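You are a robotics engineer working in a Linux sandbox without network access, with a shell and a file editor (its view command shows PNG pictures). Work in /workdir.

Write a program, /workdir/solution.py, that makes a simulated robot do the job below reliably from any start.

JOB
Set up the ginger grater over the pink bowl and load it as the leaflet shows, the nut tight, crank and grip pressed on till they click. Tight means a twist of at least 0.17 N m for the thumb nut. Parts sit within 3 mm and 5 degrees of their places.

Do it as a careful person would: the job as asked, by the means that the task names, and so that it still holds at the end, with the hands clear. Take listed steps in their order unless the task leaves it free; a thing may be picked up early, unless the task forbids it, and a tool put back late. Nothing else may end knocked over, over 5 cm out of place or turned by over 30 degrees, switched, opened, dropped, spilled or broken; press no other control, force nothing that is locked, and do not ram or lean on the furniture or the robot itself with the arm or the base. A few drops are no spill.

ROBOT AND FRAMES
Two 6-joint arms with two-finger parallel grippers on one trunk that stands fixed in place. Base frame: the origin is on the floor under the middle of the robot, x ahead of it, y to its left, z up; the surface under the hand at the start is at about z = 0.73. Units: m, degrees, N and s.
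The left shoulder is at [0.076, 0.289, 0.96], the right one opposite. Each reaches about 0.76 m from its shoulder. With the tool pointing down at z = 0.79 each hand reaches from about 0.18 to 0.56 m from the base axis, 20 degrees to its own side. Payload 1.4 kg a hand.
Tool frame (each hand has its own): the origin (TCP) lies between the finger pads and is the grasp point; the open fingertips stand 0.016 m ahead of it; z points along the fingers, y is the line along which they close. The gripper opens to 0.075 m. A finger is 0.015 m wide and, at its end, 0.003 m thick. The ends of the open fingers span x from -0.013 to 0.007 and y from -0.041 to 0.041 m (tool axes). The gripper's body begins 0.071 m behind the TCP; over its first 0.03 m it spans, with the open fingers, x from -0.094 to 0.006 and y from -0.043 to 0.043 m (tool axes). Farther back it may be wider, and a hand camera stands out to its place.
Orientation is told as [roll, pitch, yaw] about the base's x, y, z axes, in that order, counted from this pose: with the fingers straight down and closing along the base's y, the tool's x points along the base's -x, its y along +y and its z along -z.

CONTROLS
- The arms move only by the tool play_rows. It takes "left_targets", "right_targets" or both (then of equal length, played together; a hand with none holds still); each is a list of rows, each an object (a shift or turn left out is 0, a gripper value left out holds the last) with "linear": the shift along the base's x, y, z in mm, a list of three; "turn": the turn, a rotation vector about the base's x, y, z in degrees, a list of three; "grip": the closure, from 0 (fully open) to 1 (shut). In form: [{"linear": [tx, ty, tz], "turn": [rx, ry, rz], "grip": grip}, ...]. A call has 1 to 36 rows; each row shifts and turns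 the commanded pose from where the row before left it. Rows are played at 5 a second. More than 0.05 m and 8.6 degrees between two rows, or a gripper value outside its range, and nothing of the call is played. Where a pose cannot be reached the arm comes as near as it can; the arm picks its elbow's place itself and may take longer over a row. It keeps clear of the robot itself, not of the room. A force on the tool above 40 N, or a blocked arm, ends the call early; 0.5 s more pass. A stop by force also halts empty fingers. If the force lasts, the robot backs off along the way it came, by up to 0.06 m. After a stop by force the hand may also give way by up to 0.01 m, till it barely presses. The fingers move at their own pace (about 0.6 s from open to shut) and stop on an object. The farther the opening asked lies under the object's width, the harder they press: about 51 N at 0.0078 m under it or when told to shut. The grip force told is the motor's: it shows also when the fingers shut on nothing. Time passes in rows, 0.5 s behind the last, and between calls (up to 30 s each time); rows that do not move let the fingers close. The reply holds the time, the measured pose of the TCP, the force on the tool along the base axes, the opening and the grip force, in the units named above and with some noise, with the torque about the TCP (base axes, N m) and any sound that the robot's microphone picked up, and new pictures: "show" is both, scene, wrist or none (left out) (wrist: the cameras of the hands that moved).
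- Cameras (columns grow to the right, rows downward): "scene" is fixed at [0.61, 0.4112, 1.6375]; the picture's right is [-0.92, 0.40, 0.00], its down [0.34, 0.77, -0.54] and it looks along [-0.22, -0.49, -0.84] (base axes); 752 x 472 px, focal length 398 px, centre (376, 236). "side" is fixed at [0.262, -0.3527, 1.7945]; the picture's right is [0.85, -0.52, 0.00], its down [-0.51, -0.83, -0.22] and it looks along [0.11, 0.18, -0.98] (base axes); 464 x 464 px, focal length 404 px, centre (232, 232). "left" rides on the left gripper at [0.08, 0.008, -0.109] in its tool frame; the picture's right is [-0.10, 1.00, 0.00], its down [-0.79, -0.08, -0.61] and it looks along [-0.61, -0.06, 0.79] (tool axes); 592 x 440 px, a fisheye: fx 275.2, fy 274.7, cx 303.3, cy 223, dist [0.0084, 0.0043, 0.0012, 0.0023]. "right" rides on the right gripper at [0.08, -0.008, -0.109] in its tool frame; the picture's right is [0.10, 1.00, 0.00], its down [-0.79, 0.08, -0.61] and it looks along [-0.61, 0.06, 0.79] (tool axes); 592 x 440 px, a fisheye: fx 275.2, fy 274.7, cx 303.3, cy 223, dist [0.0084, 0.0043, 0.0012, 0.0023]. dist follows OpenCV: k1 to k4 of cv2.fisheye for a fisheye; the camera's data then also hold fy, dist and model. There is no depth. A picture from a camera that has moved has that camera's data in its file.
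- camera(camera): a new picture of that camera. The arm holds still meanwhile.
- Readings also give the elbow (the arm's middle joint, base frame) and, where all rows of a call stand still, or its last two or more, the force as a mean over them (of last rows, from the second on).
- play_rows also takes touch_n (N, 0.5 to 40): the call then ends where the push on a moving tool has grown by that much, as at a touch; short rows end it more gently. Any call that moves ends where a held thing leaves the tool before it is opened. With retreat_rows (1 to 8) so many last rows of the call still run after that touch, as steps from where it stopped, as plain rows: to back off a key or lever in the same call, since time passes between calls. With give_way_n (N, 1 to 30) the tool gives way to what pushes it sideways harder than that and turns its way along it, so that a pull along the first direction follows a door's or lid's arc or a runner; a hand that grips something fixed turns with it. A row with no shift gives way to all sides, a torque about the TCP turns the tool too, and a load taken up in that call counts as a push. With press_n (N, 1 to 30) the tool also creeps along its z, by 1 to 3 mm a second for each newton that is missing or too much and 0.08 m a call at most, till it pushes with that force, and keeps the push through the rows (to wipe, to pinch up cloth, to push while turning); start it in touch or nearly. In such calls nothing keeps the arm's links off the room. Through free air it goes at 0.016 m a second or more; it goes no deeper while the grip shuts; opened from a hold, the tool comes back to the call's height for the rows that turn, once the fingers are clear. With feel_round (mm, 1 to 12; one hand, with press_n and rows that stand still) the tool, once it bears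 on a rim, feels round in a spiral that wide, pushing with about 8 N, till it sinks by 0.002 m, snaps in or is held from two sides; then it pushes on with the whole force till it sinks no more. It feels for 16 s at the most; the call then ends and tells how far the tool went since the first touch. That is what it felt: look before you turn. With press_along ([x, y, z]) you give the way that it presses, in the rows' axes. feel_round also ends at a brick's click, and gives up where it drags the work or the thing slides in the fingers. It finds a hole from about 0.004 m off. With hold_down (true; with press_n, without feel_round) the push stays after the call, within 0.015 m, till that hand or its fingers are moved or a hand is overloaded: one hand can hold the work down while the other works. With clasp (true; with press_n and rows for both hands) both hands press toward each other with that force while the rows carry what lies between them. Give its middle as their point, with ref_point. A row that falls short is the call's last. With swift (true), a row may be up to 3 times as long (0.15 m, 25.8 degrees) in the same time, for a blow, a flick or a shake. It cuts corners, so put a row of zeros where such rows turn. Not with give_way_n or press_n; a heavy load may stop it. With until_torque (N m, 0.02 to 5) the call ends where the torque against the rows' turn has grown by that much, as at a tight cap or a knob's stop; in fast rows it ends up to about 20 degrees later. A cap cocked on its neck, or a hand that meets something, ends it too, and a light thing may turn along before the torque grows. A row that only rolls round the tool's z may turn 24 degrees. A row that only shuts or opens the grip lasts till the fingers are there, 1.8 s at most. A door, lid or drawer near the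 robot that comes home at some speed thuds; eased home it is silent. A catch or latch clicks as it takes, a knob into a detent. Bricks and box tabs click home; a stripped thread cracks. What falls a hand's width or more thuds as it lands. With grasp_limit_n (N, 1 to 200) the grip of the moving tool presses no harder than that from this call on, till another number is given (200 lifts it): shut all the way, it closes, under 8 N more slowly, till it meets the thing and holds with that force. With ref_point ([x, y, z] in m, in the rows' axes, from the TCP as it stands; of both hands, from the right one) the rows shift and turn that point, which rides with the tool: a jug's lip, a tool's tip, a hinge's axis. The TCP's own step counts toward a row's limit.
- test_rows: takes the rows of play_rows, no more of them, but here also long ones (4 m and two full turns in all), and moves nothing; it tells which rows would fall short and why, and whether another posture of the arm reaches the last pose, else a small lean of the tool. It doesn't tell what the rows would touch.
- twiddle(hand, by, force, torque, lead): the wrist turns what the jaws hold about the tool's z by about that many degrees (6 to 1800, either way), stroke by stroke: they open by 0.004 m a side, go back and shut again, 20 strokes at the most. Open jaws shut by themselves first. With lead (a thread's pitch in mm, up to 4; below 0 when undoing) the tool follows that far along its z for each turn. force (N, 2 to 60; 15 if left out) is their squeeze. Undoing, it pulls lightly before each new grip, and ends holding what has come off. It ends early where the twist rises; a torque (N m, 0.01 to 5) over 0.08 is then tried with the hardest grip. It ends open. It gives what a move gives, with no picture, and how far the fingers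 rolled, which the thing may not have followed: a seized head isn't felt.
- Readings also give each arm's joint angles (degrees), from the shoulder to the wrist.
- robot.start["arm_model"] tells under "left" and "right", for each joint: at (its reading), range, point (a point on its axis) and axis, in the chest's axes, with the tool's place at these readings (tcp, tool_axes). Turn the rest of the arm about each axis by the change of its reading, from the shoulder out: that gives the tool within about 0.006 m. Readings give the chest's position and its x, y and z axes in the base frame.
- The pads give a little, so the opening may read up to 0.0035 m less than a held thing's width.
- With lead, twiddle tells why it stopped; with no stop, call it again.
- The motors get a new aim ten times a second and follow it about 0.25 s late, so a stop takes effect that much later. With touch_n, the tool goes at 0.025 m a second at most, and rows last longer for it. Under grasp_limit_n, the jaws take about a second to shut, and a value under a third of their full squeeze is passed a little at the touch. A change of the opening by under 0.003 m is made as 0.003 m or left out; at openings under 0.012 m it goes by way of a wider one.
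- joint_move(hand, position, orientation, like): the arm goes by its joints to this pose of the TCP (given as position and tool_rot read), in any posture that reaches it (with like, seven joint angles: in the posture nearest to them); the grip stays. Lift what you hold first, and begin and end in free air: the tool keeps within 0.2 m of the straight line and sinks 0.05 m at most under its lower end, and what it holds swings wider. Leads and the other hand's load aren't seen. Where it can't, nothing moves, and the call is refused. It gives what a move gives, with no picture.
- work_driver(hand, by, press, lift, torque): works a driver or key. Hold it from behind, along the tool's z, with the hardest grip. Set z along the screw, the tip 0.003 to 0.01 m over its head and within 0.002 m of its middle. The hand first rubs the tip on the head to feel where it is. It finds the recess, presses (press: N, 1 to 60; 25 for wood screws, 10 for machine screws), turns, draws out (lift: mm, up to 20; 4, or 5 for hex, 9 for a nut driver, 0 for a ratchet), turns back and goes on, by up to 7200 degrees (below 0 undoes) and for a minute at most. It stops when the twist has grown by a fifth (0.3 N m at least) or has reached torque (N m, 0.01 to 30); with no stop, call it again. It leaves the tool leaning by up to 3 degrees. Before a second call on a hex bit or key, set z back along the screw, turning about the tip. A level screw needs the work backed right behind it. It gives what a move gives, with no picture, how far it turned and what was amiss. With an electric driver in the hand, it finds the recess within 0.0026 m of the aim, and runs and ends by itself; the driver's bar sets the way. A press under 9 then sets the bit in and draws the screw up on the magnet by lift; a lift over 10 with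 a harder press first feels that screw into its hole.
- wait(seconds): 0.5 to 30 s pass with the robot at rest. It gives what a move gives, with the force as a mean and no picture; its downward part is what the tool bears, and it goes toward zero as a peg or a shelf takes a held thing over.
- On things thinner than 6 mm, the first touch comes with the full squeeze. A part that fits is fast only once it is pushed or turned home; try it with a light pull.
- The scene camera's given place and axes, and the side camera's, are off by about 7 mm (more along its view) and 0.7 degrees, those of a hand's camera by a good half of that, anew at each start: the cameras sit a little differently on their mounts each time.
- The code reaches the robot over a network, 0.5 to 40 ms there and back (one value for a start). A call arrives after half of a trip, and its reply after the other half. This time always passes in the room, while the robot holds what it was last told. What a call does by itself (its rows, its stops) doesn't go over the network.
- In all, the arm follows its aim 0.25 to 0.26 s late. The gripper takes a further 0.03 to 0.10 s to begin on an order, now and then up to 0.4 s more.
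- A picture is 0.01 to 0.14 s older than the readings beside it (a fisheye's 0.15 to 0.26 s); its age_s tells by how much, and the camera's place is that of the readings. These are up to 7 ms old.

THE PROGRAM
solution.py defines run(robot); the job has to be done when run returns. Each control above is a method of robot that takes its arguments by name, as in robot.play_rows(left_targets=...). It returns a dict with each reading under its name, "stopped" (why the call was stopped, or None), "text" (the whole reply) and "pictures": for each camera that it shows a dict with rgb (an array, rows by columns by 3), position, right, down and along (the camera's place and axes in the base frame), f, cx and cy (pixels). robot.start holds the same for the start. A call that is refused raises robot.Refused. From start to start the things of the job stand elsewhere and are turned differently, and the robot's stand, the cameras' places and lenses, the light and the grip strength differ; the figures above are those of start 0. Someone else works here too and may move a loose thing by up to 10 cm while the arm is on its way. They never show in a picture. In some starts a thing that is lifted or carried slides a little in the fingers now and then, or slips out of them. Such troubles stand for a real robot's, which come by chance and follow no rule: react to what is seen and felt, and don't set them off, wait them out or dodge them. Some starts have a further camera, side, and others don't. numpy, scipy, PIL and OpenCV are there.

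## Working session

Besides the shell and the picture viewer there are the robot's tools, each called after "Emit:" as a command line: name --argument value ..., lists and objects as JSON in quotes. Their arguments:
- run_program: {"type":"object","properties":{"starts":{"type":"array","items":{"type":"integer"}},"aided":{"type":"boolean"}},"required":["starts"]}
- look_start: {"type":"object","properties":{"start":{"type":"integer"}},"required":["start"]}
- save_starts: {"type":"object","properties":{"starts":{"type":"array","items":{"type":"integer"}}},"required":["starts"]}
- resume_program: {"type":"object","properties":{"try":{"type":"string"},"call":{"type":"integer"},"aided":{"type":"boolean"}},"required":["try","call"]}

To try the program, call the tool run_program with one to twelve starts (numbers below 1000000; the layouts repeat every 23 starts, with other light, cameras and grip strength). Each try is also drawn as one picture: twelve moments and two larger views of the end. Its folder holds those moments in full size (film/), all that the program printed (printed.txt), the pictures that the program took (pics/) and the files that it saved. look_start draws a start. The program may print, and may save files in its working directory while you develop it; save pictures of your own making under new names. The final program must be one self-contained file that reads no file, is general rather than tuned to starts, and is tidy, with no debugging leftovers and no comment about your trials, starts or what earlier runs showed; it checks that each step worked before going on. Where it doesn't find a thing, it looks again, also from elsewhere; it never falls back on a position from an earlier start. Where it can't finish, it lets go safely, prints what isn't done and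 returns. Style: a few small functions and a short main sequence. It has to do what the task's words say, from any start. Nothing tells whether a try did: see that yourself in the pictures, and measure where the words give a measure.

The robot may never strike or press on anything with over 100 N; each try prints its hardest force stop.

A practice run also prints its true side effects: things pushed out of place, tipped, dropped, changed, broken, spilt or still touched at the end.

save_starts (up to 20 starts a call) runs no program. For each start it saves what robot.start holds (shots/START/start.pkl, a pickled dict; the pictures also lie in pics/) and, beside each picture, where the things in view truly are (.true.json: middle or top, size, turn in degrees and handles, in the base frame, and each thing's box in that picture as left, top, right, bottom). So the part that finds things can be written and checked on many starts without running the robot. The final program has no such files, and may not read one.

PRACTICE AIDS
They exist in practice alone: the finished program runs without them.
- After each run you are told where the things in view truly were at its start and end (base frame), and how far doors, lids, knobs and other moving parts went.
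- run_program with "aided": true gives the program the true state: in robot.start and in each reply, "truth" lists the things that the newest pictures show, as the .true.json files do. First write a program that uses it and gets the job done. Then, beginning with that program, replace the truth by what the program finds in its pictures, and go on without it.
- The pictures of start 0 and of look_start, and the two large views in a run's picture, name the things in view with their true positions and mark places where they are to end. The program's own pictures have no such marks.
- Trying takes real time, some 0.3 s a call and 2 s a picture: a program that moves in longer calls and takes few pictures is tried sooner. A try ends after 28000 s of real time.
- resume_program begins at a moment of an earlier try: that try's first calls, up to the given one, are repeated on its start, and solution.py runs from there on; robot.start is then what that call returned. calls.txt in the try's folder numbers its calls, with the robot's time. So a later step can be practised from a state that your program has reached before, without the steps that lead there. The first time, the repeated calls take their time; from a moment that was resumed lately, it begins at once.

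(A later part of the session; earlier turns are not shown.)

```bash
cd /workdir; Y='> lose' ./T 056_start204 | sed -n '/STEP drum/,/STEP crank/p' | head -20; n=$(grep -n 'STEP crank' runs/056_start204/log.txt | head -1 | cut -d: -f1); head -$n runs/056_start204/log.txt | grep 'see . drum\|miss' | tail -32 | sed 's/  */ /g' | cut -c1-120; echo; ./T 056_start207 | sed -n '/STEP housing/,$p' | grep -v slid | head -50
```

```text
 967 STEP drum
 971 > pick left drum [7.9 -0. 50.4 137.9 -0. -115.7] 57.00
 980 LAG [-1.2 1.4 4.1]
 981 LAG [-1.2 1.5 3.7]
 983 MOVED grater crank [8. -4. -2.]
 986 > enter left _ 63
1003 slid 9.30 of 7.78 F 0.55
1025 MOVED drum housing [-1. -2. 1.]
1025 slid 66.85 of 65.17 F 1.85
1026 MOVED drum housing [1. 2. -1.]
1027 MOVED drum housing [2. 2. -1.]
1030 STEP crank
 902 see l drum 0.00 0 d [-0. 0. 0. 0. 0. 0.] sd 1.14 err [5. 2.6 0.2]
 904 see l drum 0.00 0 d [ 0. -0. -0. 0. 0. 0.] sd 1.10 err [5. 2.6 0.2]
 907 see r drum 0.00 0 d [-0. 0. 0. 0. 0. 0.] sd 1.85 err [5. 2.6 0.2]
 909 see r drum 0.00 0 d [-0. 0. 0. 0. 0. 0.] sd 7.86 err [5. 2.6 0.2]
 911 see r drum 0.00 0 d [0. 0. 0. 0. 0. 0.] sd 1.68 err [5. 2.6 0.2]
 913 see r drum 0.78 38 d [-0.1 -0.3 0.7 -0. 0. -0. ] sd 1.63 err [5. 2.6 0.2]
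 915 see r drum 0.79 47 d [-0.3 -0.2 0.1 0. -0. -0. ] sd 1.29 err [5. 2.6 0.2]
 917 see r drum 0.00 0 d [0. 0. 0. 0. 0. 0.] sd 1.12 err [5. 2.6 0.2]
 919 see r drum 0.78 35 d [ 0.7 0.4 -0.2 0.1 0. -0. ] sd 1.27 err [5. 2.6 0.2]
 949 miss [ 0.5 -0.9 18. -0.1 -0.1 0.2]
 952 miss [-0.2 -1.7 7.8 -0.4 -0.2 0.2]
 953 miss [-0.7 -2. 6.1 -0.4 -0.2 0.2]
 962 miss [-3.2 -1.1 -1.2 -0.3 0.4 0.3]
 965 miss [-3. -0.6 -0.3 -0.2 0.4 0.2]
 971 see l drum 0.69 116 d [1.3 0.1 1. 0.1 0.1 0. ] sd 1.17 err [5. 2.6 0.2]
 974 see l drum 0.72 120 d [-0.2 0.9 -0.1 0.1 -0.1 -0.2] sd 4.02 err [5. 2.6 0.2]
 976 see l drum 0.73 147 d [-0.8 0.4 0. 0. -0. -0.1] sd 1.52 err [5. 2.6 0.2]
 978 see l drum 0.74 186 d [-0.6 0.6 0.2 -0.2 0. -0.1] sd 1.22 err [5. 2.6 0.2]
 984 see l drum 0.81 197 d [-0.1 -0. 0.5 0.2 -0.3 -0.1] sd 1.67 err [4.6 2.2 1.7]
 987 see l drum 0.66 159 d [ 0. -0.1 0. -0.1 -0.1 0.1] sd 0.47 err [5.5 3.2 0.2]
 989 see r drum 0.78 120 d [-0.4 0.9 0.7 0.8 0.6 2.5] sd 2.03 err [ 6.5 3.4 -0.2]
 993 see l drum 0.67 152 d [-0. 0.4 0. 0.1 0.1 0. ] sd 0.40 err [7.4 2.5 0.1]
 994 see r drum 0.83 135 d [-0.3 -1.8 0.3 0.4 -0. 0.2] sd 0.76 err [ 6.8 3. -0.1]
 997 see l drum 0.73 155 d [-0.2 -0.3 -0. -0.1 0. -0. ] sd 0.35 err [ 6.7 2.9 -0. ]
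 998 see r drum 0.82 122 d [-0.3 -0.6 0.1 0.2 -0.1 0. ] sd 0.46 err [ 6.7 3. -0.1]
1000 miss [ 1.8 0.5 70.8 -0. -0.2 -0.1]
1003 miss [ 0.8 -0.3 61.5 -0.2 0.1 0.1]
1004 miss [-0.9 -1. 61.2 -0.2 0.2 0.1]
1025 miss [ 0.2 -1. -5.6 -0.4 0.5 0.1]
1028 miss [-1.8 -1.3 -2.8 -0.4 1.2 0.2]
1029 see l drum 0.83 37 d [ 0. 0.3 -0. 0.1 -0.2 -0.1] sd 4.06 err [7.9 1.8 1.8]
1030 see r drum 0.77 48 d [-0.5 0.4 -0.9 -0.3 -0.2 0.2] sd 0.93 err [7.9 1.2 1.8]

1036 STEP housing
1039 > pick right housing [32.5 4.1 104.3 116.4 -116.4 20.5] 3.10
1055 > set_down right [574.2 -184.6 730. 0. 0. 179.3]
1070 > pick right housing [2.7 -0. 59.8 177.3 -0. -31.3] 60.00
1084 !! play_rows stopped in row 6 (right hand): the held thing left the tool; the commanded pose is now the m
1085 > lose housing
1085 SETBACK the housing slipped out of the fingers
1096 > pick right housing [-5.1 0. 58.4 169.1 -0. 61.6] 60.00
1102 SETBACK the right hand met something
1105 > pick right housing [-6.9 0. 56.3 155.9 -0. 90.] 60.00
1121 > set_down right [567.4 -158.5 735.3 -11.1 0. 88.5]
1142 > pick right housing [4. -0. 94.9 173.9 -0. -46.6] 41.80
1146 SETBACK the housing lies the other way round
1149 > pick right housing [-4. 0. 59.2 0. 150. 0.] 60.00
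1162 > set_down right [477.9 -421.9 730. 0. 0. 65.]
1178 > pick right housing [1.4 -0. 95.9 179.3 -0. -15.7] 41.80
1196 > enter right _ 11
1229 STEP drum
1233 > pick left drum [7.5 0. 51.7 0. -110. 0.] 57.00
1247 > enter left _ 63
1286 MOVED drum housing [0. -3. 0.]
1290 MOVED drum housing [1. 2. -1.]
1293 STEP crank
1301 > pick right crank [39.9 11.8 7. -10.7 122. -122.] 14
1315 > back_drum _
1335 MOVED grater column [-1. -2. 2.]
1335 MOVED drum housing [0. -3. 2.]
1335 MOVED grating drum [-1. -4. 3.]
1337 MOVED drum housing [-1. -4. 0.]
1337 MOVED grating drum [0. -4. 0.]
1338 MOVED drum housing [0. -3. 0.]
1338 MOVED grating drum [-1. -3. 1.]
1339 MOVED drum housing [-1. -5. 1.]
1339 MOVED grating drum [-1. -5. 0.]
1341 > enter right _ 6.90
1345 SETBACK the drum is not where it was
1347 MOVED grater column [1. 6. -3.]
1347 MOVED drum housing [3. 18. -4.]
1347 MOVED grating drum [2. 18. -5.]
1348 > set_down right [421.9 -270.2 743. 85.9 -35.2 -42.9]
1349 !! play_rows stopped in row 7 (right hand): the held thing left the tool; the commanded pose is now the m
1350 > lose crank
1350 SETBACK the crank slipped out of the fingers
1386 > pick right crank [39.9 11.8 7. -10.7 122. -122.] 14
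1398 > back_drum _
1416 MOVED drum housing [0. -3. 1.]
1416 MOVED grating drum [0. -2. 2.]
1420 MOVED drum housing [-1. -2. 1.]
1420 MOVED grating drum [0. -3. 0.]
1422 MOVED drum housing [0. -3. 0.]
```

```bash
cd /workdir; ./L 056_start201 884 930 | grep 'housing\|SETBACK' | head -40; cd dev; cat > t_x.py <<'E'
exec(open('t_dbg.py').read())
w,R_=state(sys.argv[1],sys.argv[2]); t=getattr(w,sys.argv[3]); print(t.middle.round(),t.pose[2,:3].round(2),t.known,t.fallen,lifting_cost(t))
for a in w.arms: whynot(a,t)
print(hindrance(t),[(o.name,round(lifting_cost(o),1),round(lifting_cost(t,o),1)) for o in w.loose if o not in (t,w.base) and norm(o.middle-t.middle)<200])
E
python3 t_x.py 056_start201 x housing; N=330 PAD=30 python3 show.py 056_start201 905-913:housing
```

```text
 0 TODO hopper housing ginger crank nut bowl
 886 see r housing 0.86 195 d [0.5 0.6 0.5 0.2 0. 0.3] sd 3.10 err [-12.4 -1.4 2.5]
 886 DROP housing 3
 888 > lose housing
 888 SETBACK the housing slipped out of the fingers
 891 > fetch housing _
 891 > inspect housing
 894 see l housing 0.16 14 d [-29. -62.9 1. -0.4 -0. -4.1] sd 30.96 err [15.4 74.8 18.5]
 894 > find housing
 896 see l housing 0.71 37 d [0.4 -0.9 -2.1 0.1 0.2 0.2] sd 32.50 err [-11.2 0.1 -0.9]
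 896 > inspect housing
 899 see r housing 0.30 96 d [3. 0.1 2.3 0.6 -1.7 0.6] sd 2.98 err [-11.1 0.2 -0.9]
 904 see l housing 0.79 42 d [-4.3 0.2 -1.9 -0.3 3.4 1.1] sd 32.50 err [-12.4 0.1 -0.9]
 904 > inspect housing
 907 see r housing 0.67 164 d [-1.1 0.9 0.8 -0. 0.8 0.5] sd 2.33 err [-12.3 0.6 -0.9]
 907 SETBACK no grasp suits the housing
 907 > fetch housing _
 907 > inspect housing
 909 see r housing 0.85 215 d [-0.2 1.8 0.7 0. 0. 0.1] sd 1.10 err [-12.1 0.9 -0.7]
 909 > find housing
 909 SETBACK no grasp suits the housing
 909 > fetch housing _
 909 > inspect housing
 911 see r housing 0.72 156 d [-0.1 1.1 0.5 -0.2 0.3 -0.] sd 0.77 err [-12.2 1. -0.7]
 911 > find housing
 911 SETBACK no grasp suits the housing
 911 > fetch housing _
 911 > inspect housing
 913 see r housing 0.80 168 d [0.1 1. 0.4 -0.2 0.3 -0.] sd 0.62 err [-12.3 1. -0.6]
 913 > find housing
 913 SETBACK no grasp suits the housing
 913 > fetch housing _
 913 > inspect housing
 915 see r housing 0.85 164 d [-0. 0.6 0.3 -0.2 0.2 0.1] sd 0.96 err [-12.4 0.9 -0.6]
 915 > find housing
 915 SETBACK no grasp suits the housing
 915 > fetch housing _
 915 > inspect housing
 917 see r housing 0.89 262 d [1. 1.6 0.7 0.1 0. -0.] sd 0.56 err [-12.7 0.9 -0.4]
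 917 > find housing
[517. -52. 760.] [0.  1.  0.2] 0.01 True 18.48758831580597
reach 72 sound 57
  gap 2.5 27.1 [-0.8 -0.  -0.6] [-29.  44. 110. -31. -15.   8.] slack 54.7 [('base', 5.7, [84.0, 0.0, -113.0]), ('bowl', 2.5, [84.0, 0.0, -113.0])] fence 196.0
  gap -17.8 27.1 [-0.8 -0.  -0.6] [-38.  42. 115. -35.  -8.   2.] slack 49.9 [('base', 6.0, [84.0, -0.0, -113.0]), ('bowl', -17.8, [84.0, -0.0, -113.0]), ('column', 1.3, [-8.0, -29.0, -73.0])] fence 244.0
  gap -36.8 27.1 [-0.9 -0.  -0.4] [-38.  46. 122. -55.  -9.   1.] slack 30.6 [('base', -20.2, [84.0, -0.0, -113.0]), ('bowl', -10.0, [50.0, -0.0, -128.0]), ('column', -7.8, [-8.0, -29.0, -73.0])] fence 244.0
reach 48 sound 19
  gap -3.8 64.1 [-0.1 -0.  -1. ] [22. 78. 27. 69. -5. 65.] slack 2.6 [('hopper', -3.8, [4.0, -36.0, -18.0])] fence 127.0
  gap -13.6 27.1 [ 0.4  0.  -0.9] [ 47.  58.  71.  48. -25. -90.] slack 26.0 [('bowl', -10.6, [-80.0, -29.0, -73.0]), ('column', -13.6, [-80.0, 29.0, -73.0])] fence 242.0
  gap -17.8 27.1 [-0.8 -0.  -0.6] [ 47.  61.  68.  54. -55.  94.] slack 22.3 [('base', 6.0, [84.0, -0.0, -113.0]), ('bowl', -17.8, [84.0, -0.0, -113.0]), ('column', 1.3, [-8.0, -29.0, -73.0])] fence 244.0
None [('crank', np.float64(0.6), np.float64(18.5)), ('grip', np.float64(0.8), np.float64(18.5)), ('hopper', np.float64(1.0), np.float64(18.5))]
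```

View /workdir/v/a.png

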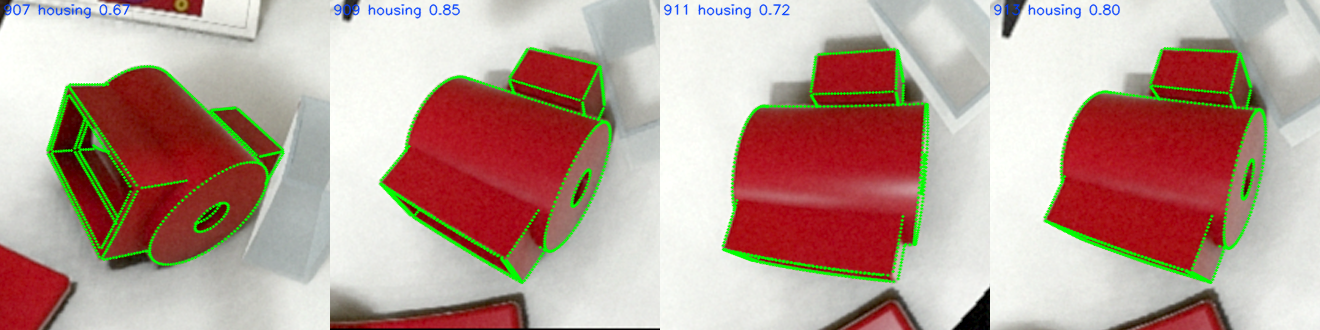

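```bash
cd /workdir/dev; python3 - <<'E'
from sub import *
sub('65',"0.7 if arm.held else 1","0.4 if arm.held else 1")
redef('70','locate','''
def locate(thing):
    """Makes sure of a loose thing before it is picked up, and of any other that has been lost."""
    for each in [t for t in thing.world.loose if t.known < 1 and t is not thing] + [thing]:
        if each.known:
            inspect(each)
        find(each)
''')
redef('75','rake_path','''
def rake_path(arm, thing):
    """A mark, and joint angles that lay the fingertips over a thing's far edge, by choice near an end, and draw them back."""
    world, (x, y, _) = arm.world, thing.middle - SHOULDER[arm.side]
    outward = shift(*thing.middle) @ turn("z", np.degrees(math.atan2(y, x)))
    points = np.mgrid[-40:60, -22:23:22, -20:50].reshape(3, -1).T
    points = points[thing.shape.gap(at(inv(thing.pose) @ outward, points)) < 0]
    edges = [max(points[points[:, 1] == side], key=sum) for side in np.unique(points[:, 1])]
    tools = np.array([shift(*edge) @ turn("y", pitch) @ turn("z", roll) @ shift(z=-16)
                      for edge in edges for pitch in range(115, 175, 3) for roll in (-90, 90)])
    joints = arm.joints_for(outward @ shift((6, 6, -35, -75), 0, (24, 0, 0, 0))[:, None] @ tools)
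    gaps = elbow_room(arm, thing, joints.reshape(-1, 6), 0).reshape(4, -1).min(0)
    fixtures = obstacles(world, thing, *(t for t in world.loose if t not in (world.base, world.drum)))
    free = (slack(joints).min(0) > 2) & (gap_to(fixtures, *arm_balls(arm, joints.reshape(-1, 6), 0)).reshape(4, -1).min(0) > 8)
    marks = np.where(free, np.minimum(gaps, 25) + abs(tools[:, 1, 3]) / 3, -np.inf)
    return marks.max(), joints[:, marks.argmax()]
''')
sub('75','''def rake(arm, thing):
    """Draws a low thing that no grasp reaches nearer, or first makes room for that."""
    path = rake_path(arm, thing)
    over, touch, _, end = arm.links(path)[-1]
    for other in arm.world.loose:
        if other not in (thing, arm.world.base) and''','''def rake(thing):
    """Draws a thing that no grasp reaches nearer, or first makes room for that."""
    world = thing.world
    mark, path, arm = max(((*rake_path(arm, thing), arm) for arm in world.arms if not arm.busy), key=lambda plan: plan[0])
    if np.isinf(mark):
        raise Setback(f"the {thing.name} is out of reach")
    over, touch, _, end = arm.links(path)[-1]
    for other in world.loose:
        if other not in (thing, world.base, world.drum) and''')
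sub('75','''        if np.isinf(lifting_cost(thing)) and thing.middle[2] < TABLE + 16:
            rake(nearest_arm(thing), thing)
''','''        if np.isinf(lifting_cost(thing)) and (thing.fallen or thing.middle[2] < TABLE + 16):
            rake(thing)
''')
E
cat > t_rk.py <<'E'
exec(open('t_dbg.py').read())
w,R_=state('056_start201','x'); t=w.housing; t.known=2
for a in w.arms: m,p=rake_path(a,t); print(a.side,m,a.links(p)[-1][:,:3,3].round())
print(w.base.pose[:3,3],w.hopper.middle)
E
python3 t_rk.py; FROM=055 python3 t_gin3.py; grep -l '> rake' ../runs/05*/log.txt
```

```text
left 31.897681029254183 [[547. -47. 822.]
 [547. -47. 798.]
 [514. -22. 798.]
 [483.   2. 798.]]
right 32.333333333333336 [[533. -19. 824.]
 [533. -19. 800.]
 [497. -38. 800.]
 [462. -57. 800.]]
[390.3  76.  729.4] [ 518.1 -122.3  758.4]
../runs/053_start66/log.txt
../runs/053_start67/log.txt
../runs/054_start46/log.txt
../runs/055_start101/log.txt
../runs/056_start204/log.txt
../runs/056_start205/log.txt
```

```bash
cd /workdir/dev; python3 - <<'E'
from sub import *
sub('75','''    set_jaws(arm, 0)
    travel(arm, path[0])''','''    rest(arm.other)
    set_jaws(arm, 0)
    travel(arm, path[0])''')
E
./F 9 20; grep -c '> rake' /tmp/fake9.txt /tmp/fake20.txt; python3 build.py m
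```

```text
20 calls 515 drags 1 downs 4 lim 0 site [433. -23.] -113.0 37s []
9 calls 662 drags 4 downs 8 lim 0 site [442.  30.] -99.0 47s []
/tmp/fake9.txt:5
/tmp/fake20.txt:1
```

```bash
cd /workdir; grep -c '> rake' runs/055_start101/log.txt; grep '> rake\|> clear_away\|> pick\|STEP' /tmp/fake9.txt | sed 's/  */ /g' | cut -c1-50 | tr '\n' ';'; tail -3 solution.py
```

```text
3
 0 STEP finding the parts; 2 STEP setting the base in reach; 31 > clear_away housing; 33 > pick right housing [ -2.7 0. 59.8 0. 160. 0.; 80 > clear_away crank; 82 > rake crank; 90 > rake crank; 97 > rake crank; 104 > rake crank; 110 > rake crank; 116 > pick right crank [ -4.1 11.3 9. -20.5 116.4; 136 > clear_away hopper; 138 > pick right hopper [ 0. 5.1 50.1 104.1 104.1; 159 STEP bowl; 160 > pick left bowl [ 58.9 -14.3 59.8 -141. -109; 183 STEP column; 186 > pick left column [ 6.1 11. 45.1 163.1 -0. -; 207 > pick left column [ -1.4 11. 47.9 0. 170. 0.; 232 STEP thumb nut; 237 > pick left nut [ 2.2 -8.2 21.5 -115.4 88.5 4; 257 > pick left nut [ 0. 0. 22. 166.3 68.9 -0. ] ; 313 STEP housing; 315 > pick right housing [ -2.7 0. 95.5 0. 160. 0; 334 > pick right housing [ -35.5 -4.1 104.3 -116.; 357 STEP drum; 359 > pick left drum [ 7.9 -0. 50.4 137.9 -0. -11; 383 STEP crank; 388 > pick right crank [ 39.9 11.8 7. -10.7 122. ; 430 STEP grip; 432 > pick right grip [ -8.7 0. 15.3 142.8 -0. 10; 464 STEP letting the crank hang; 500 STEP hopper; 502 > pick right hopper [ -4. 0. 50.9 0. 150. -0.; 526 STEP first ginger; 528 > pick left ginger [ -2.9 5. 43.8 71.6 124. -; 549 > pick right ginger [ -2.4 1.4 44.9 40.3 150.; 582 STEP second ginger; 584 > pick left second_ginger [ -1.3 -4.7 44.3 -9; 602 > pick left second_ginger [ -0.7 2.7 44.9 96.; 635 STEP pusher; 638 > pick right pusher [ 4.5 -0. 46.8 173.9 -0.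 ;    if _RESUME: restore(w,_RESUME[1])
    return _steps(w)[_RESUME[2]+1 if _RESUME else 0:]
run=harness(run)
```

Emit:
run_program --starts '[112,113,114,115,116,117,118,119,120,121,122,124]'

```text
start 112: the program ran to its end; ended at 2168 s after 1435 calls; force stops 0; side effects: none; picture: runs/057_start112/film.png
truly, at the start (base frame, m): grater base middle [0.478, -0.023, 0.745], turned -99.0 degrees; catch bowl middle [0.651, 0.141, 0.76], turned -89.0 degrees; grater column middle [0.395, -0.372, 0.765], turned 150.0 degrees; drum housing middle [0.502, -0.23, 0.778], turned -22.0 degrees; grating drum middle [0.367, 0.224, 0.764], turned 108.0 degrees; feed hopper middle [0.593, -0.354, 0.758], turned 13.0 degrees; ginger chunk middle [0.544, 0.408, 0.748], turned 89.0 degrees; ginger chunk middle [0.554, 0.207, 0.748], turned -13.0 degrees; pusher middle [0.5, -0.328, 0.764], turned -70.0 degrees; thumb nut middle [0.545, -0.483, 0.739], turned 17.0 degrees; grater crank middle [0.644, 0.018, 0.74], turned -111.0 degrees; crank grip middle [0.674, -0.348, 0.742], turned -26.0 degrees; drum cradle middle [0.364, 0.233, 0.742], turned -72.0 degrees
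truly, at the end (base frame, m): grater base middle [0.425, -0.03, 0.745], turned -124.0 degrees; catch bowl middle [0.447, 0.002, 0.774], turned -113.0 degrees; grater column middle [0.383, -0.073, 0.779], turned -124.0 degrees; drum housing middle [0.395, -0.075, 0.844], turned -126.0 degrees; grating drum middle [0.397, -0.072, 0.847], turned 144.0 degrees; feed hopper middle [0.396, -0.073, 0.907], turned 54.0 degrees; ginger chunk middle [0.387, -0.084, 0.89], turned 10.0 degrees; ginger chunk middle [0.403, -0.064, 0.89], turned -27.0 degrees; pusher middle [0.396, -0.072, 0.942], turned 55.0 degrees; thumb nut middle [0.349, -0.051, 0.76], turned 74.0 degrees; grater crank middle [0.36, -0.119, 0.821], turned 147.0 degrees; crank grip middle [0.348, -0.13, 0.793], turned -36.0 degrees; drum cradle middle [0.364, 0.233, 0.742], turned -72.0 degrees
finding the parts: not found: crank
column: the column slipped out of the fingers
column: the column lies the other way round
crank: the right hand met something
hopper: the hopper slipped out of the fingers
The grater is set up and loaded.

start 113: the program ran to its end; ended at 1710 s after 1253 calls; force stops 0; side effects: none; picture: runs/057_start113/film.png
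truly, at the start (base frame, m): grater base middle [0.552, 0.015, 0.745], turned -74.0 degrees; catch bowl middle [0.474, 0.266, 0.76], turned 166.0 degrees; grater column middle [0.517, -0.198, 0.765], turned -78.0 degrees; drum housing middle [0.395, -0.273, 0.778], turned 159.0 degrees; grating drum middle [0.306, 0.158, 0.764], turned 101.0 degrees; feed hopper middle [0.585, -0.391, 0.758], turned 70.0 degrees; ginger chunk middle [0.275, 0.333, 0.748], turned -165.0 degrees; ginger chunk middle [0.63, 0.198, 0.748], turned -43.0 degrees; pusher middle [0.312, -0.431, 0.764], turned 5.0 degrees; thumb nut middle [0.343, -0.074, 0.739], turned 154.0 degrees; grater crank middle [0.641, -0.295, 0.74], turned 63.0 degrees; crank grip middle [0.379, -0.183, 0.742], turned 48.0 degrees; drum cradle middle [0.304, 0.167, 0.742], turned -79.0 degrees
truly, at the end (base frame, m): grater base middle [0.425, 0.023, 0.745], turned -111.0 degrees; catch bowl middle [0.439, 0.06, 0.774], turned 127.0 degrees; grater column middle [0.392, -0.029, 0.779], turned -111.0 degrees; drum housing middle [0.404, -0.028, 0.844], turned -110.0 degrees; grating drum middle [0.406, -0.025, 0.847], turned 160.0 degrees; feed hopper middle [0.406, -0.026, 0.907], turned 70.0 degrees; ginger chunk middle [0.411, -0.012, 0.89], turned 87.0 degrees; ginger chunk middle [0.4, -0.039, 0.89], turned -47.0 degrees; pusher middle [0.405, -0.026, 0.943], turned 70.0 degrees; thumb nut middle [0.355, -0.014, 0.76], turned 163.0 degrees; grater crank middle [0.383, -0.08, 0.821], turned 162.0 degrees; crank grip middle [0.376, -0.094, 0.792], turned -20.0 degrees; drum cradle middle [0.304, 0.167, 0.742], turned -80.0 degrees
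crank: the right arm was held up
crank: the crank is not seen in its place
The grater is set up and loaded.

start 114: the program ran to its end; ended at 1915 s after 1480 calls; force stops 0; side effects: none; picture: runs/057_start114/film.png
truly, at the start (base frame, m): grater base middle [0.512, 0.019, 0.745], turned 115.0 degrees; catch bowl middle [0.529, 0.32, 0.76], turned -81.0 degrees; grater column middle [0.424, -0.284, 0.765], turned -122.0 degrees; drum housing middle [0.665, -0.446, 0.778], turned 174.0 degrees; grating drum middle [0.365, 0.291, 0.764], turned 58.0 degrees; feed hopper middle [0.661, -0.12, 0.758], turned -95.0 degrees; ginger chunk middle [0.395, 0.491, 0.748], turned -21.0 degrees; ginger chunk middle [0.685, 0.235, 0.748], turned -59.0 degrees; pusher middle [0.62, -0.231, 0.764], turned -101.0 degrees; thumb nut middle [0.558, -0.224, 0.739], turned -71.0 degrees; grater crank middle [0.341, 0.05, 0.74], turned 153.0 degrees; crank grip middle [0.559, -0.386, 0.742], turned 102.0 degrees; drum cradle middle [0.37, 0.299, 0.742], turned -122.0 degrees
truly, at the end (base frame, m): grater base middle [0.423, -0.033, 0.745], turned -117.0 degrees; catch bowl middle [0.441, 0.002, 0.774], turned -127.0 degrees; grater column middle [0.385, -0.081, 0.779], turned -117.0 degrees; drum housing middle [0.398, -0.081, 0.844], turned -118.0 degrees; grating drum middle [0.399, -0.078, 0.847], turned 152.0 degrees; feed hopper middle [0.398, -0.08, 0.907], turned -118.0 degrees; ginger chunk middle [0.391, -0.092, 0.89], turned -141.0 degrees; ginger chunk middle [0.405, -0.071, 0.89], turned -49.0 degrees; pusher middle [0.397, -0.08, 0.943], turned -119.0 degrees; thumb nut middle [0.349, -0.062, 0.76], turned -43.0 degrees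; grater crank middle [0.369, -0.13, 0.821], turned 154.0 degrees; crank grip middle [0.36, -0.143, 0.792], turned 57.0 degrees; drum cradle middle [0.371, 0.299, 0.742], turned -122.0 degrees
crank: the crank does not go in
grip: the grip is not seen in its place
second ginger: the second_ginger is not where it was
The grater is set up and loaded.

start 115: the program ran to its end; ended at 1832 s after 1364 calls; force stops 0; side effects: none; picture: runs/057_start115/film.png
truly, at the start (base frame, m): grater base middle [0.462, -0.01, 0.745], turned 8.0 degrees; catch bowl middle [0.605, 0.185, 0.76], turned 108.0 degrees; grater column middle [0.667, -0.059, 0.765], turned -173.0 degrees; drum housing middle [0.602, -0.198, 0.778], turned -95.0 degrees; grating drum middle [0.365, 0.166, 0.764], turned 98.0 degrees; feed hopper middle [0.52, -0.355, 0.758], turned 180.0 degrees; ginger chunk middle [0.449, 0.218, 0.748], turned 70.0 degrees; ginger chunk middle [0.487, 0.151, 0.748], turned -65.0 degrees; pusher middle [0.552, -0.424, 0.764], turned 57.0 degrees; thumb nut middle [0.477, -0.558, 0.739], turned -2.0 degrees; grater crank middle [0.435, -0.243, 0.74], turned 63.0 degrees; crank grip middle [0.386, -0.411, 0.742], turned 21.0 degrees; drum cradle middle [0.363, 0.175, 0.742], turned -82.0 degrees
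truly, at the end (base frame, m): grater base middle [0.416, -0.041, 0.745], turned -99.0 degrees; catch bowl middle [0.423, -0.003, 0.774], turned 29.0 degrees; grater column middle [0.396, -0.099, 0.779], turned -99.0 degrees; drum housing middle [0.407, -0.095, 0.844], turned -98.0 degrees; grating drum middle [0.408, -0.092, 0.847], turned 172.0 degrees; feed hopper middle [0.407, -0.094, 0.907], turned -99.0 degrees; ginger chunk middle [0.404, -0.107, 0.89], turned 22.0 degrees; ginger chunk middle [0.409, -0.08, 0.89], turned -82.0 degrees; pusher middle [0.406, -0.093, 0.943], turned 81.0 degrees; thumb nut middle [0.356, -0.093, 0.76], turned -140.0 degrees; grater crank middle [0.399, -0.151, 0.821], turned -178.0 degrees; crank grip middle [0.397, -0.167, 0.792], turned -8.0 degrees; drum cradle middle [0.363, 0.175, 0.742], turned -82.0 degrees
setting the base in reach: the right hand met something
column: the column is not where it was
crank: the right hand met something
The grater is set up and loaded.

start 116: the program ran to its end; ended at 1601 s after 1163 calls; force stops 0; side effects: none; picture: runs/057_start116/film.png
truly, at the start (base frame, m): grater base middle [0.328, 0.068, 0.745], turned -91.0 degrees; catch bowl middle [0.542, 0.296, 0.76], turned -111.0 degrees; grater column middle [0.499, 0.0, 0.765], turned 173.0 degrees; drum housing middle [0.602, 0.147, 0.778], turned -72.0 degrees; grating drum middle [0.388, 0.37, 0.764], turned 106.0 degrees; feed hopper middle [0.587, 0.056, 0.758], turned 167.0 degrees; ginger chunk middle [0.372, 0.26, 0.748], turned 57.0 degrees; ginger chunk middle [0.338, 0.213, 0.748], turned -18.0 degrees; pusher middle [0.375, -0.201, 0.764], turned 138.0 degrees; thumb nut middle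 [0.479, -0.201, 0.739], turned 25.0 degrees; grater crank middle [0.426, -0.129, 0.74], turned 17.0 degrees; crank grip middle [0.427, -0.364, 0.742], turned 41.0 degrees; drum cradle middle [0.386, 0.379, 0.742], turned -74.0 degrees
truly, at the end (base frame, m): grater base middle [0.328, 0.068, 0.745], turned -91.0 degrees; catch bowl middle [0.329, 0.106, 0.774], turned -115.0 degrees; grater column middle [0.315, 0.008, 0.779], turned -91.0 degrees; drum housing middle [0.326, 0.013, 0.844], turned -90.0 degrees; grating drum middle [0.326, 0.016, 0.847], turned 180.0 degrees; feed hopper middle [0.326, 0.015, 0.907], turned 90.0 degrees; ginger chunk middle [0.325, 0.001, 0.89], turned 132.0 degrees; ginger chunk middle [0.325, 0.028, 0.89], turned 70.0 degrees; pusher middle [0.325, 0.016, 0.943], turned -90.0 degrees; thumb nut middle [0.275, 0.009, 0.76], turned -144.0 degrees; grater crank middle [0.325, -0.043, 0.821], turned -177.0 degrees; crank grip middle [0.323, -0.059, 0.792], turned 0.0 degrees; drum cradle middle [0.385, 0.378, 0.742], turned -74.0 degrees
housing: a move was stopped: stopped in row 14 (left hand): the arm was blocked; the commanded pose is now the measured one
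housing: the housing is not where it was
housing: the housing slipped out of the fingers
pusher: the hopper is not where it was
pusher: the hopper is not where it was
The grater is set up and loaded.

start 117: the program ran to its end; ended at 1533 s after 1132 calls; force stops 0; side effects: none; picture: runs/057_start117/film.png
truly, at the start (base frame, m): grater base middle [0.379, -0.07, 0.745], turned 27.0 degrees; catch bowl middle [0.437, 0.233, 0.76], turned -100.0 degrees; grater column middle [0.257, -0.237, 0.765], turned -119.0 degrees; drum housing middle [0.543, -0.248, 0.778], turned -6.0 degrees; grating drum middle [0.272, 0.166, 0.764], turned 106.0 degrees; feed hopper middle [0.442, -0.223, 0.758], turned -167.0 degrees; ginger chunk middle [0.439, 0.099, 0.748], turned 0.0 degrees; ginger chunk middle [0.582, 0.279, 0.748], turned 178.0 degrees; pusher middle [0.284, -0.338, 0.764], turned -4.0 degrees; thumb nut middle [0.583, -0.423, 0.739], turned -5.0 degrees; grater crank middle [0.412, -0.394, 0.74], turned -87.0 degrees; crank grip middle [0.342, -0.457, 0.742], turned 38.0 degrees; drum cradle middle [0.269, 0.175, 0.742], turned -74.0 degrees
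truly, at the end (base frame, m): grater base middle [0.367, -0.031, 0.745], turned -111.0 degrees; catch bowl middle [0.381, 0.004, 0.774], turned -139.0 degrees; grater column middle [0.334, -0.083, 0.779], turned -111.0 degrees; drum housing middle [0.346, -0.082, 0.844], turned -111.0 degrees; grating drum middle [0.348, -0.079, 0.847], turned 159.0 degrees; feed hopper middle [0.347, -0.08, 0.907], turned -111.0 degrees; ginger chunk middle [0.341, -0.092, 0.89], turned 86.0 degrees; ginger chunk middle [0.35, -0.07, 0.89], turned 128.0 degrees; pusher middle [0.348, -0.08, 0.942], turned 69.0 degrees; thumb nut middle [0.296, -0.068, 0.76], turned -15.0 degrees; grater crank middle [0.324, -0.134, 0.821], turned 161.0 degrees; crank grip middle [0.315, -0.148, 0.793], turned -21.0 degrees; drum cradle middle [0.269, 0.175, 0.742], turned -74.0 degrees
The grater is set up and loaded.

start 118: the program ran to its end; ended at 1769 s after 1339 calls; force stops 0; side effects: none; picture: runs/057_start118/film.png
truly, at the start (base frame, m): grater base middle [0.529, -0.121, 0.745], turned 172.0 degrees; catch bowl middle [0.545, 0.14, 0.76], turned 159.0 degrees; grater column middle [0.351, -0.222, 0.765], turned -10.0 degrees; drum housing middle [0.627, -0.306, 0.778], turned -30.0 degrees; grating drum middle [0.386, 0.14, 0.764], turned 77.0 degrees; feed hopper middle [0.5, -0.605, 0.758], turned -133.0 degrees; ginger chunk middle [0.359, 0.024, 0.748], turned -36.0 degrees; ginger chunk middle [0.405, 0.314, 0.748], turned 85.0 degrees; pusher middle [0.37, -0.46, 0.764], turned 171.0 degrees; thumb nut middle [0.66, -0.492, 0.739], turned 46.0 degrees; grater crank middle [0.492, -0.318, 0.74], turned 137.0 degrees; crank grip middle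 [0.553, -0.474, 0.742], turned 151.0 degrees; drum cradle middle [0.389, 0.15, 0.742], turned -103.0 degrees
truly, at the end (base frame, m): grater base middle [0.432, -0.099, 0.745], turned -120.0 degrees; catch bowl middle [0.451, -0.065, 0.774], turned 125.0 degrees; grater column middle [0.392, -0.145, 0.779], turned -120.0 degrees; drum housing middle [0.404, -0.146, 0.844], turned -118.0 degrees; grating drum middle [0.406, -0.143, 0.847], turned 152.0 degrees; feed hopper middle [0.405, -0.144, 0.907], turned -119.0 degrees; ginger chunk middle [0.408, -0.135, 0.89], turned -66.0 degrees; ginger chunk middle [0.396, -0.157, 0.89], turned 22.0 degrees; pusher middle [0.404, -0.144, 0.943], turned -119.0 degrees; thumb nut middle [0.357, -0.125, 0.76], turned 141.0 degrees; grater crank middle [0.376, -0.195, 0.821], turned 154.0 degrees; crank grip middle [0.367, -0.208, 0.792], turned -28.0 degrees; drum cradle middle [0.388, 0.149, 0.742], turned -104.0 degrees
setting the base in reach: the base is not where it was
setting the base in reach: a move was stopped: stopped in row 4 (right hand): the arm was blocked; the commanded pose is now the measured one
crank: the right hand met something
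The grater is set up and loaded.

start 119: the program ran to its end; ended at 1448 s after 1069 calls; force stops 0; side effects: none; picture: runs/057_start119/film.png
truly, at the start (base frame, m): grater base middle [0.313, -0.03, 0.745], turned -119.0 degrees; catch bowl middle [0.525, 0.181, 0.76], turned 91.0 degrees; grater column middle [0.273, -0.187, 0.765], turned -87.0 degrees; drum housing middle [0.522, 0.016, 0.778], turned 54.0 degrees; grating drum middle [0.253, 0.185, 0.764], turned 74.0 degrees; feed hopper middle [0.323, -0.243, 0.758], turned -174.0 degrees; ginger chunk middle [0.393, 0.32, 0.748], turned -78.0 degrees; ginger chunk middle [0.438, 0.276, 0.748], turned -18.0 degrees; pusher middle [0.31, -0.551, 0.764], turned 28.0 degrees; thumb nut middle [0.457, -0.171, 0.739], turned 135.0 degrees; grater crank middle [0.338, -0.396, 0.74], turned -134.0 degrees; crank grip middle [0.243, -0.423, 0.742], turned 104.0 degrees; drum cradle middle [0.256, 0.194, 0.742], turned -106.0 degrees
truly, at the end (base frame, m): grater base middle [0.375, 0.024, 0.745], turned -112.0 degrees; catch bowl middle [0.391, 0.06, 0.775], turned 65.0 degrees; grater column middle [0.342, -0.027, 0.779], turned -112.0 degrees; drum housing middle [0.354, -0.026, 0.844], turned -111.0 degrees; grating drum middle [0.355, -0.023, 0.847], turned 159.0 degrees; feed hopper middle [0.354, -0.024, 0.907], turned -111.0 degrees; ginger chunk middle [0.349, -0.037, 0.89], turned -48.0 degrees; ginger chunk middle [0.358, -0.014, 0.89], turned -85.0 degrees; pusher middle [0.353, -0.023, 0.943], turned 69.0 degrees; thumb nut middle [0.304, -0.012, 0.76], turned 169.0 degrees; grater crank middle [0.333, -0.078, 0.821], turned 162.0 degrees; crank grip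 middle [0.326, -0.093, 0.792], turned 159.0 degrees; drum cradle middle [0.256, 0.194, 0.742], turned -106.0 degrees
crank: the grip is not where it was
The grater is set up and loaded.

start 120: the program ran to its end; ended at 1434 s after 1088 calls; force stops 0; side effects: none; picture: runs/057_start120/film.png
truly, at the start (base frame, m): grater base middle [0.484, 0.081, 0.745], turned -74.0 degrees; catch bowl middle [0.608, 0.302, 0.76], turned -179.0 degrees; grater column middle [0.44, -0.235, 0.765], turned 93.0 degrees; drum housing middle [0.57, -0.096, 0.778], turned 96.0 degrees; grating drum middle [0.299, 0.235, 0.764], turned 72.0 degrees; feed hopper middle [0.544, -0.316, 0.758], turned 24.0 degrees; ginger chunk middle [0.501, 0.393, 0.748], turned -23.0 degrees; ginger chunk middle [0.502, 0.467, 0.748], turned -40.0 degrees; pusher middle [0.399, -0.318, 0.764], turned 129.0 degrees; thumb nut middle [0.396, -0.148, 0.739], turned 133.0 degrees; grater crank middle [0.463, -0.488, 0.74], turned 180.0 degrees; crank grip middle [0.311, 0.006, 0.742], turned -39.0 degrees; drum cradle middle [0.302, 0.244, 0.742], turned -108.0 degrees
truly, at the end (base frame, m): grater base middle [0.437, 0.052, 0.745], turned -101.0 degrees; catch bowl middle [0.444, 0.09, 0.774], turned 145.0 degrees; grater column middle [0.414, -0.005, 0.779], turned -101.0 degrees; drum housing middle [0.426, -0.001, 0.844], turned -103.0 degrees; grating drum middle [0.427, 0.002, 0.847], turned 167.0 degrees; feed hopper middle [0.426, 0.001, 0.907], turned 77.0 degrees; ginger chunk middle [0.424, -0.013, 0.89], turned -80.0 degrees; ginger chunk middle [0.431, 0.011, 0.89], turned -100.0 degrees; pusher middle [0.426, 0.001, 0.942], turned -102.0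 degrees; thumb nut middle [0.374, 0.003, 0.76], turned -124.0 degrees; grater crank middle [0.411, -0.055, 0.821], turned 169.0 degrees; crank grip middle [0.405, -0.07, 0.793], turned -13.0 degrees; drum cradle middle [0.302, 0.244, 0.742], turned -108.0 degrees
The grater is set up and loaded.

start 121: the program ran to its end; ended at 1750 s after 1141 calls; force stops 0; side effects: none; picture: runs/057_start121/film.png
truly, at the start (base frame, m): grater base middle [0.476, 0.113, 0.745], turned -11.0 degrees; catch bowl middle [0.338, 0.487, 0.76], turned -154.0 degrees; grater column middle [0.385, -0.218, 0.765], turned 4.0 degrees; drum housing middle [0.374, -0.34, 0.778], turned 30.0 degrees; grating drum middle [0.304, 0.282, 0.764], turned 76.0 degrees; feed hopper middle [0.512, -0.069, 0.758], turned 171.0 degrees; ginger chunk middle [0.486, 0.411, 0.748], turned -59.0 degrees; ginger chunk middle [0.47, 0.503, 0.748], turned 117.0 degrees; pusher middle [0.598, -0.305, 0.764], turned -84.0 degrees; thumb nut middle [0.504, -0.327, 0.739], turned -168.0 degrees; grater crank middle [0.3, -0.219, 0.74], turned 91.0 degrees; crank grip middle [0.486, -0.259, 0.742], turned 105.0 degrees; drum cradle middle [0.306, 0.291, 0.742], turned -104.0 degrees
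truly, at the end (base frame, m): grater base middle [0.353, 0.032, 0.745], turned -93.0 degrees; catch bowl middle [0.355, 0.071, 0.774], turned 138.0 degrees; grater column middle [0.337, -0.027, 0.779], turned -94.0 degrees; drum housing middle [0.349, -0.022, 0.844], turned -94.0 degrees; grating drum middle [0.349, -0.019, 0.847], turned 176.0 degrees; feed hopper middle [0.512, -0.069, 0.758], turned 171.0 degrees; ginger chunk middle [0.486, 0.411, 0.748], turned -59.0 degrees; ginger chunk middle [0.47, 0.503, 0.748], turned 117.0 degrees; pusher middle [0.598, -0.305, 0.764], turned -84.0 degrees; thumb nut middle [0.297, -0.024, 0.76], turned 44.0 degrees; grater crank middle [0.343, -0.078, 0.821], turned 179.0 degrees; crank grip middle [0.338, -0.099, 0.791], turned -6.0 degrees; drum cradle middle [0.306, 0.291, 0.742], turned -104.0 degrees
grip: the grip is not seen in its place
grip: not found: grip
grip: not found: grip
grip: not found: grip
grip: not found: grip
grip: not found: grip
grip: not found: grip
grip: not found: grip
Not done: grip, letting the crank hang, hopper, first ginger, second ginger, pusher

start 122: the program ran to its end; ended at 1545 s after 1184 calls; force stops 0; side effects: none; picture: runs/057_start122/film.png
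truly, at the start (base frame, m): grater base middle [0.459, -0.043, 0.745], turned -14.0 degrees; catch bowl middle [0.614, 0.207, 0.76], turned 103.0 degrees; grater column middle [0.574, -0.334, 0.765], turned 63.0 degrees; drum housing middle [0.453, -0.223, 0.778], turned -177.0 degrees; grating drum middle [0.462, 0.228, 0.764], turned 114.0 degrees; feed hopper middle [0.448, -0.32, 0.758], turned -63.0 degrees; ginger chunk middle [0.571, 0.427, 0.748], turned -55.0 degrees; ginger chunk middle [0.553, 0.324, 0.748], turned -95.0 degrees; pusher middle [0.492, -0.523, 0.764], turned -57.0 degrees; thumb nut middle [0.516, -0.416, 0.739], turned -106.0 degrees; grater crank middle [0.425, -0.419, 0.74], turned 21.0 degrees; crank grip middle [0.366, -0.302, 0.742], turned -84.0 degrees; drum cradle middle [0.458, 0.237, 0.742], turned -66.0 degrees
truly, at the end (base frame, m): grater base middle [0.418, -0.002, 0.745], turned -101.0 degrees; catch bowl middle [0.425, 0.036, 0.774], turned 35.0 degrees; grater column middle [0.395, -0.059, 0.779], turned -101.0 degrees; drum housing middle [0.406, -0.056, 0.844], turned -102.0 degrees; grating drum middle [0.407, -0.053, 0.847], turned 168.0 degrees; feed hopper middle [0.407, -0.055, 0.907], turned 78.0 degrees; ginger chunk middle [0.412, -0.039, 0.89], turned -70.0 degrees; ginger chunk middle [0.405, -0.067, 0.89], turned -154.0 degrees; pusher middle [0.407, -0.054, 0.942], turned 78.0 degrees; thumb nut middle [0.355, -0.051, 0.76], turned 153.0 degrees; grater crank middle [0.392, -0.111, 0.821], turned 171.0 degrees; crank grip middle [0.386, -0.125, 0.793], turned -12.0 degrees; drum cradle middle [0.458, 0.236, 0.742], turned -66.0 degrees
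second ginger: the second_ginger is not where it was
The grater is set up and loaded.

start 124: the program ran to its end; ended at 1964 s after 1419 calls; force stops 0; side effects: none; picture: runs/057_start124/film.png
truly, at the start (base frame, m): grater base middle [0.479, 0.054, 0.745], turned 15.0 degrees; catch bowl middle [0.552, 0.291, 0.76], turned 167.0 degrees; grater column middle [0.687, 0.073, 0.765], turned 140.0 degrees; drum housing middle [0.507, -0.124, 0.778], turned 38.0 degrees; grating drum middle [0.422, 0.237, 0.764], turned 95.0 degrees; feed hopper middle [0.644, -0.088, 0.758], turned 83.0 degrees; ginger chunk middle [0.665, 0.273, 0.748], turned 76.0 degrees; ginger chunk middle [0.672, 0.339, 0.748], turned -54.0 degrees; pusher middle [0.399, -0.319, 0.764], turned 121.0 degrees; thumb nut middle [0.468, -0.216, 0.739], turned -148.0 degrees; grater crank middle [0.774, -0.304, 0.74], turned 92.0 degrees; crank grip middle [0.555, -0.297, 0.742], turned -34.0 degrees; drum cradle middle [0.421, 0.247, 0.742], turned -85.0 degrees
truly, at the end (base frame, m): grater base middle [0.411, 0.041, 0.745], turned -97.0 degrees; catch bowl middle [0.416, 0.079, 0.774], turned 159.0 degrees; grater column middle [0.392, -0.017, 0.779], turned -97.0 degrees; drum housing middle [0.404, -0.013, 0.844], turned -98.0 degrees; grating drum middle [0.404, -0.009, 0.847], turned 172.0 degrees; feed hopper middle [0.404, -0.011, 0.907], turned 82.0 degrees; ginger chunk middle [0.408, 0.0, 0.89], turned -26.0 degrees; ginger chunk middle [0.401, -0.023, 0.89], turned -56.0 degrees; pusher middle [0.404, -0.011, 0.942], turned -97.0 degrees; thumb nut middle [0.352, -0.012, 0.76], turned -171.0 degrees; grater crank middle [0.393, -0.068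, 0.821], turned 174.0 degrees; crank grip middle [0.388, -0.083, 0.793], turned -9.0 degrees; drum cradle middle [0.421, 0.247, 0.742], turned -85.0 degrees
setting the base in reach: the base is not where it was
pusher: the pusher slipped out of the fingers
The grater is set up and loaded.
```

```bash
cd /workdir; for s in 121 114; do echo "== $s"; X='> travel\|set_jaws\|> take_hold\|> insert\|grp \|> scan\|> find\|> frame_m\|> inspect' C=120 ./L 057_start$s | sed -n '/STEP grip/,/SETBACK/p' | sed -n '/> enter/,$p' | tail -32; done
```

```text
== 121
 768 see l grip 0.00 0 d [-0. 0. 0. 0. 0. 0.] sd 1.81
 769 see l crank 0.00 0 d [-0. 0. 0. 0. 0. 0.] sd 1.14
 770 see r crank 0.69 47 d [-0.1 -0.4 -0.7 0. -0.2 -0.1] sd 0.95
 773 see l crank 0.00 0 d [-0. 0. 0. 0. 0. 0.] sd 1.07
 773 see l grip 0.00 0 d [0. -0. 0. 0. 0. 0.] sd 1.64
 774 see r crank 0.70 45 d [0.1 -0.1 -0.6 0.1 -0. -0.2] sd 0.91
 774 see r grip 0.61 41 d [-0.7 0.1 0.9 -0.1 -0.2 0.] sd 0.68
 777 see l crank 0.00 0 d [0. -0. -0. 0. 0. 0.] sd 1.02
 777 see l grip 0.00 0 d [-0. 0. 0. 0. 0. 0.] sd 1.46
 778 see r crank 0.69 46 d [0.1 -0.1 0.2 0.1 -0. -0.1] sd 0.71
 778 see r grip 0.62 42 d [-0.6 0.1 0.7 -0. -0.1 0.] sd 0.60
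 780 miss [0.2 -0.5 17.3 -0.1 0.1 -0.1]
 783 slid 9.24 of 8.26 F 2.27
 783 miss [-0.8 -1.2 8. -0.3 -0.1 -0.1]
 784 miss [-0.8 -1.1 8.1 -0.3 -0.1 -0.1]
 788 slid 4.63 of 12.14 F 3.59
 788 miss [-0.3 -0.7 3.6 -0.2 -0.8 -0.3]
 788 > wobble right _
 789 miss [-1.3 -0.4 3.3 -0.1 -1.4 0.3]
 789 > let_go right crank
 792 > confirm _
 792 miss [-1. -0.4 5.7 -0.1 -1.8 0.3]
 793 see l crank 0.00 0 d [0. -0. 0. 0. 0. 0.] sd 1.12
 793 see l grip 0.00 0 d [0. -0. -0. 0. 0. 0.] sd 4.19
 794 see r crank 0.81 60 d [0.3 -0.4 0.1 0.2 -0.2 -0.] sd 1.45
 794 see r grip 0.51 35 d [0.3 0.8 1.1 -0. -0.3 0.2] sd 4.07
 797 see r crank 0.64 45 d [1.3 0.2 -0.4 0. -0.1 0.6] sd 2.41
 797 see r grip 0.38 29 d [0.1 -0.9 -0.4 0.5 -0.2 -0.1] sd 4.09
 800 see r crank 0.76 59 d [-1.7 1.5 -1. 0.1 0. -0.3] sd 3.29
 800 see r grip 0.46 39 d [-0.8 -0.4 3.8 0.3 -0.5 -0.1] sd 4.15
 800 > lose grip
 800 SETBACK the grip is not seen in its place
== 114
1083 see l crank 0.64 25 d [-0.2 -0.3 -0.1 0.1 -0.1 -0.1] sd 1.02
1083 see l grip 0.68 20 d [-0.3 -0.1 0.9 0.2 -0.3 0.] sd 1.48
1084 see l crank 0.67 27 d [-0.1 -0.2 -0.1 0.1 -0.1 -0.1] sd 0.74
1087 see l crank 0.64 24 d [0.1 -0. -0. 0. -0. 0.] sd 0.65
1087 see l grip 0.57 14 d [0.2 -0. -0.3 -0. 0. -0.] sd 1.14
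1088 see r crank 0.83 59 d [0.1 -0.3 -0.3 -0.1 -0.1 -0.] sd 0.84
1088 see r grip 0.72 46 d [-0.3 0. 0.2 -0. -0.1 -0.] sd 0.56
1091 see l crank 0.62 24 d [-0.2 -0.1 0.1 0. -0.2 0.] sd 0.63
1091 see l grip 0.60 15 d [0.1 0.2 0.1 0.1 -0. 0.] sd 0.86
1092 see r crank 0.81 54 d [0.1 -0.2 0.1 -0.1 -0.1 -0.1] sd 0.58
1092 see r grip 0.71 47 d [-0.4 -0. 0.3 -0.2 -0.2 -0.] sd 0.47
1094 miss [-0. 0. 16.1 0.2 0.1 0.1]
1097 slid 7.55 of 7.09 F 11.15
1097 miss [-0.6 -0.2 8.5 0.2 0.1 0.2]
1098 miss [-0.7 0.1 8.5 0.2 0.2 0.2]
1102 slid 3.49 of 12.49 F 13.62
1102 miss [-1. -0.5 5.1 0.3 -0.3 0.]
1102 > wobble right _
1103 miss [-1.6 0. 3.1 -0.2 -0.6 0.2]
1103 > let_go right crank
1106 > confirm _
1106 miss [-1. -1.8 6.8 -0.5 -1.2 0.3]
1107 see l crank 0.59 19 d [0.2 0.2 -0. -0. 0. 0.1] sd 0.93
1107 see l grip 0.11 3 d [-0. -0.2 -3.3 -0. 0. -0.1] sd 4.08
1108 see r crank 0.87 64 d [0.5 -0.2 0.5 0.1 -0.1 0.1] sd 1.44
1108 see r grip 0.16 9 d [0.1 0.1 0.2 0.1 -0. 0.] sd 4.05
1112 see r crank 0.86 130 d [0.9 -1.4 0.4 0.4 -0.5 0.7] sd 2.29
1112 see r grip 0.06 3 d [0. 0. -5.6 -0. 0.1 -0.] sd 4.01
1115 see r crank 0.67 46 d [-0.6 0.5 -0.5 0.1 0.1 -0.1] sd 2.01
1115 see r grip 0.14 7 d [-0. 0. -0. -0.1 -0. 0.] sd 4.17
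1115 > lose grip
1115 SETBACK the grip is not seen in its place
```

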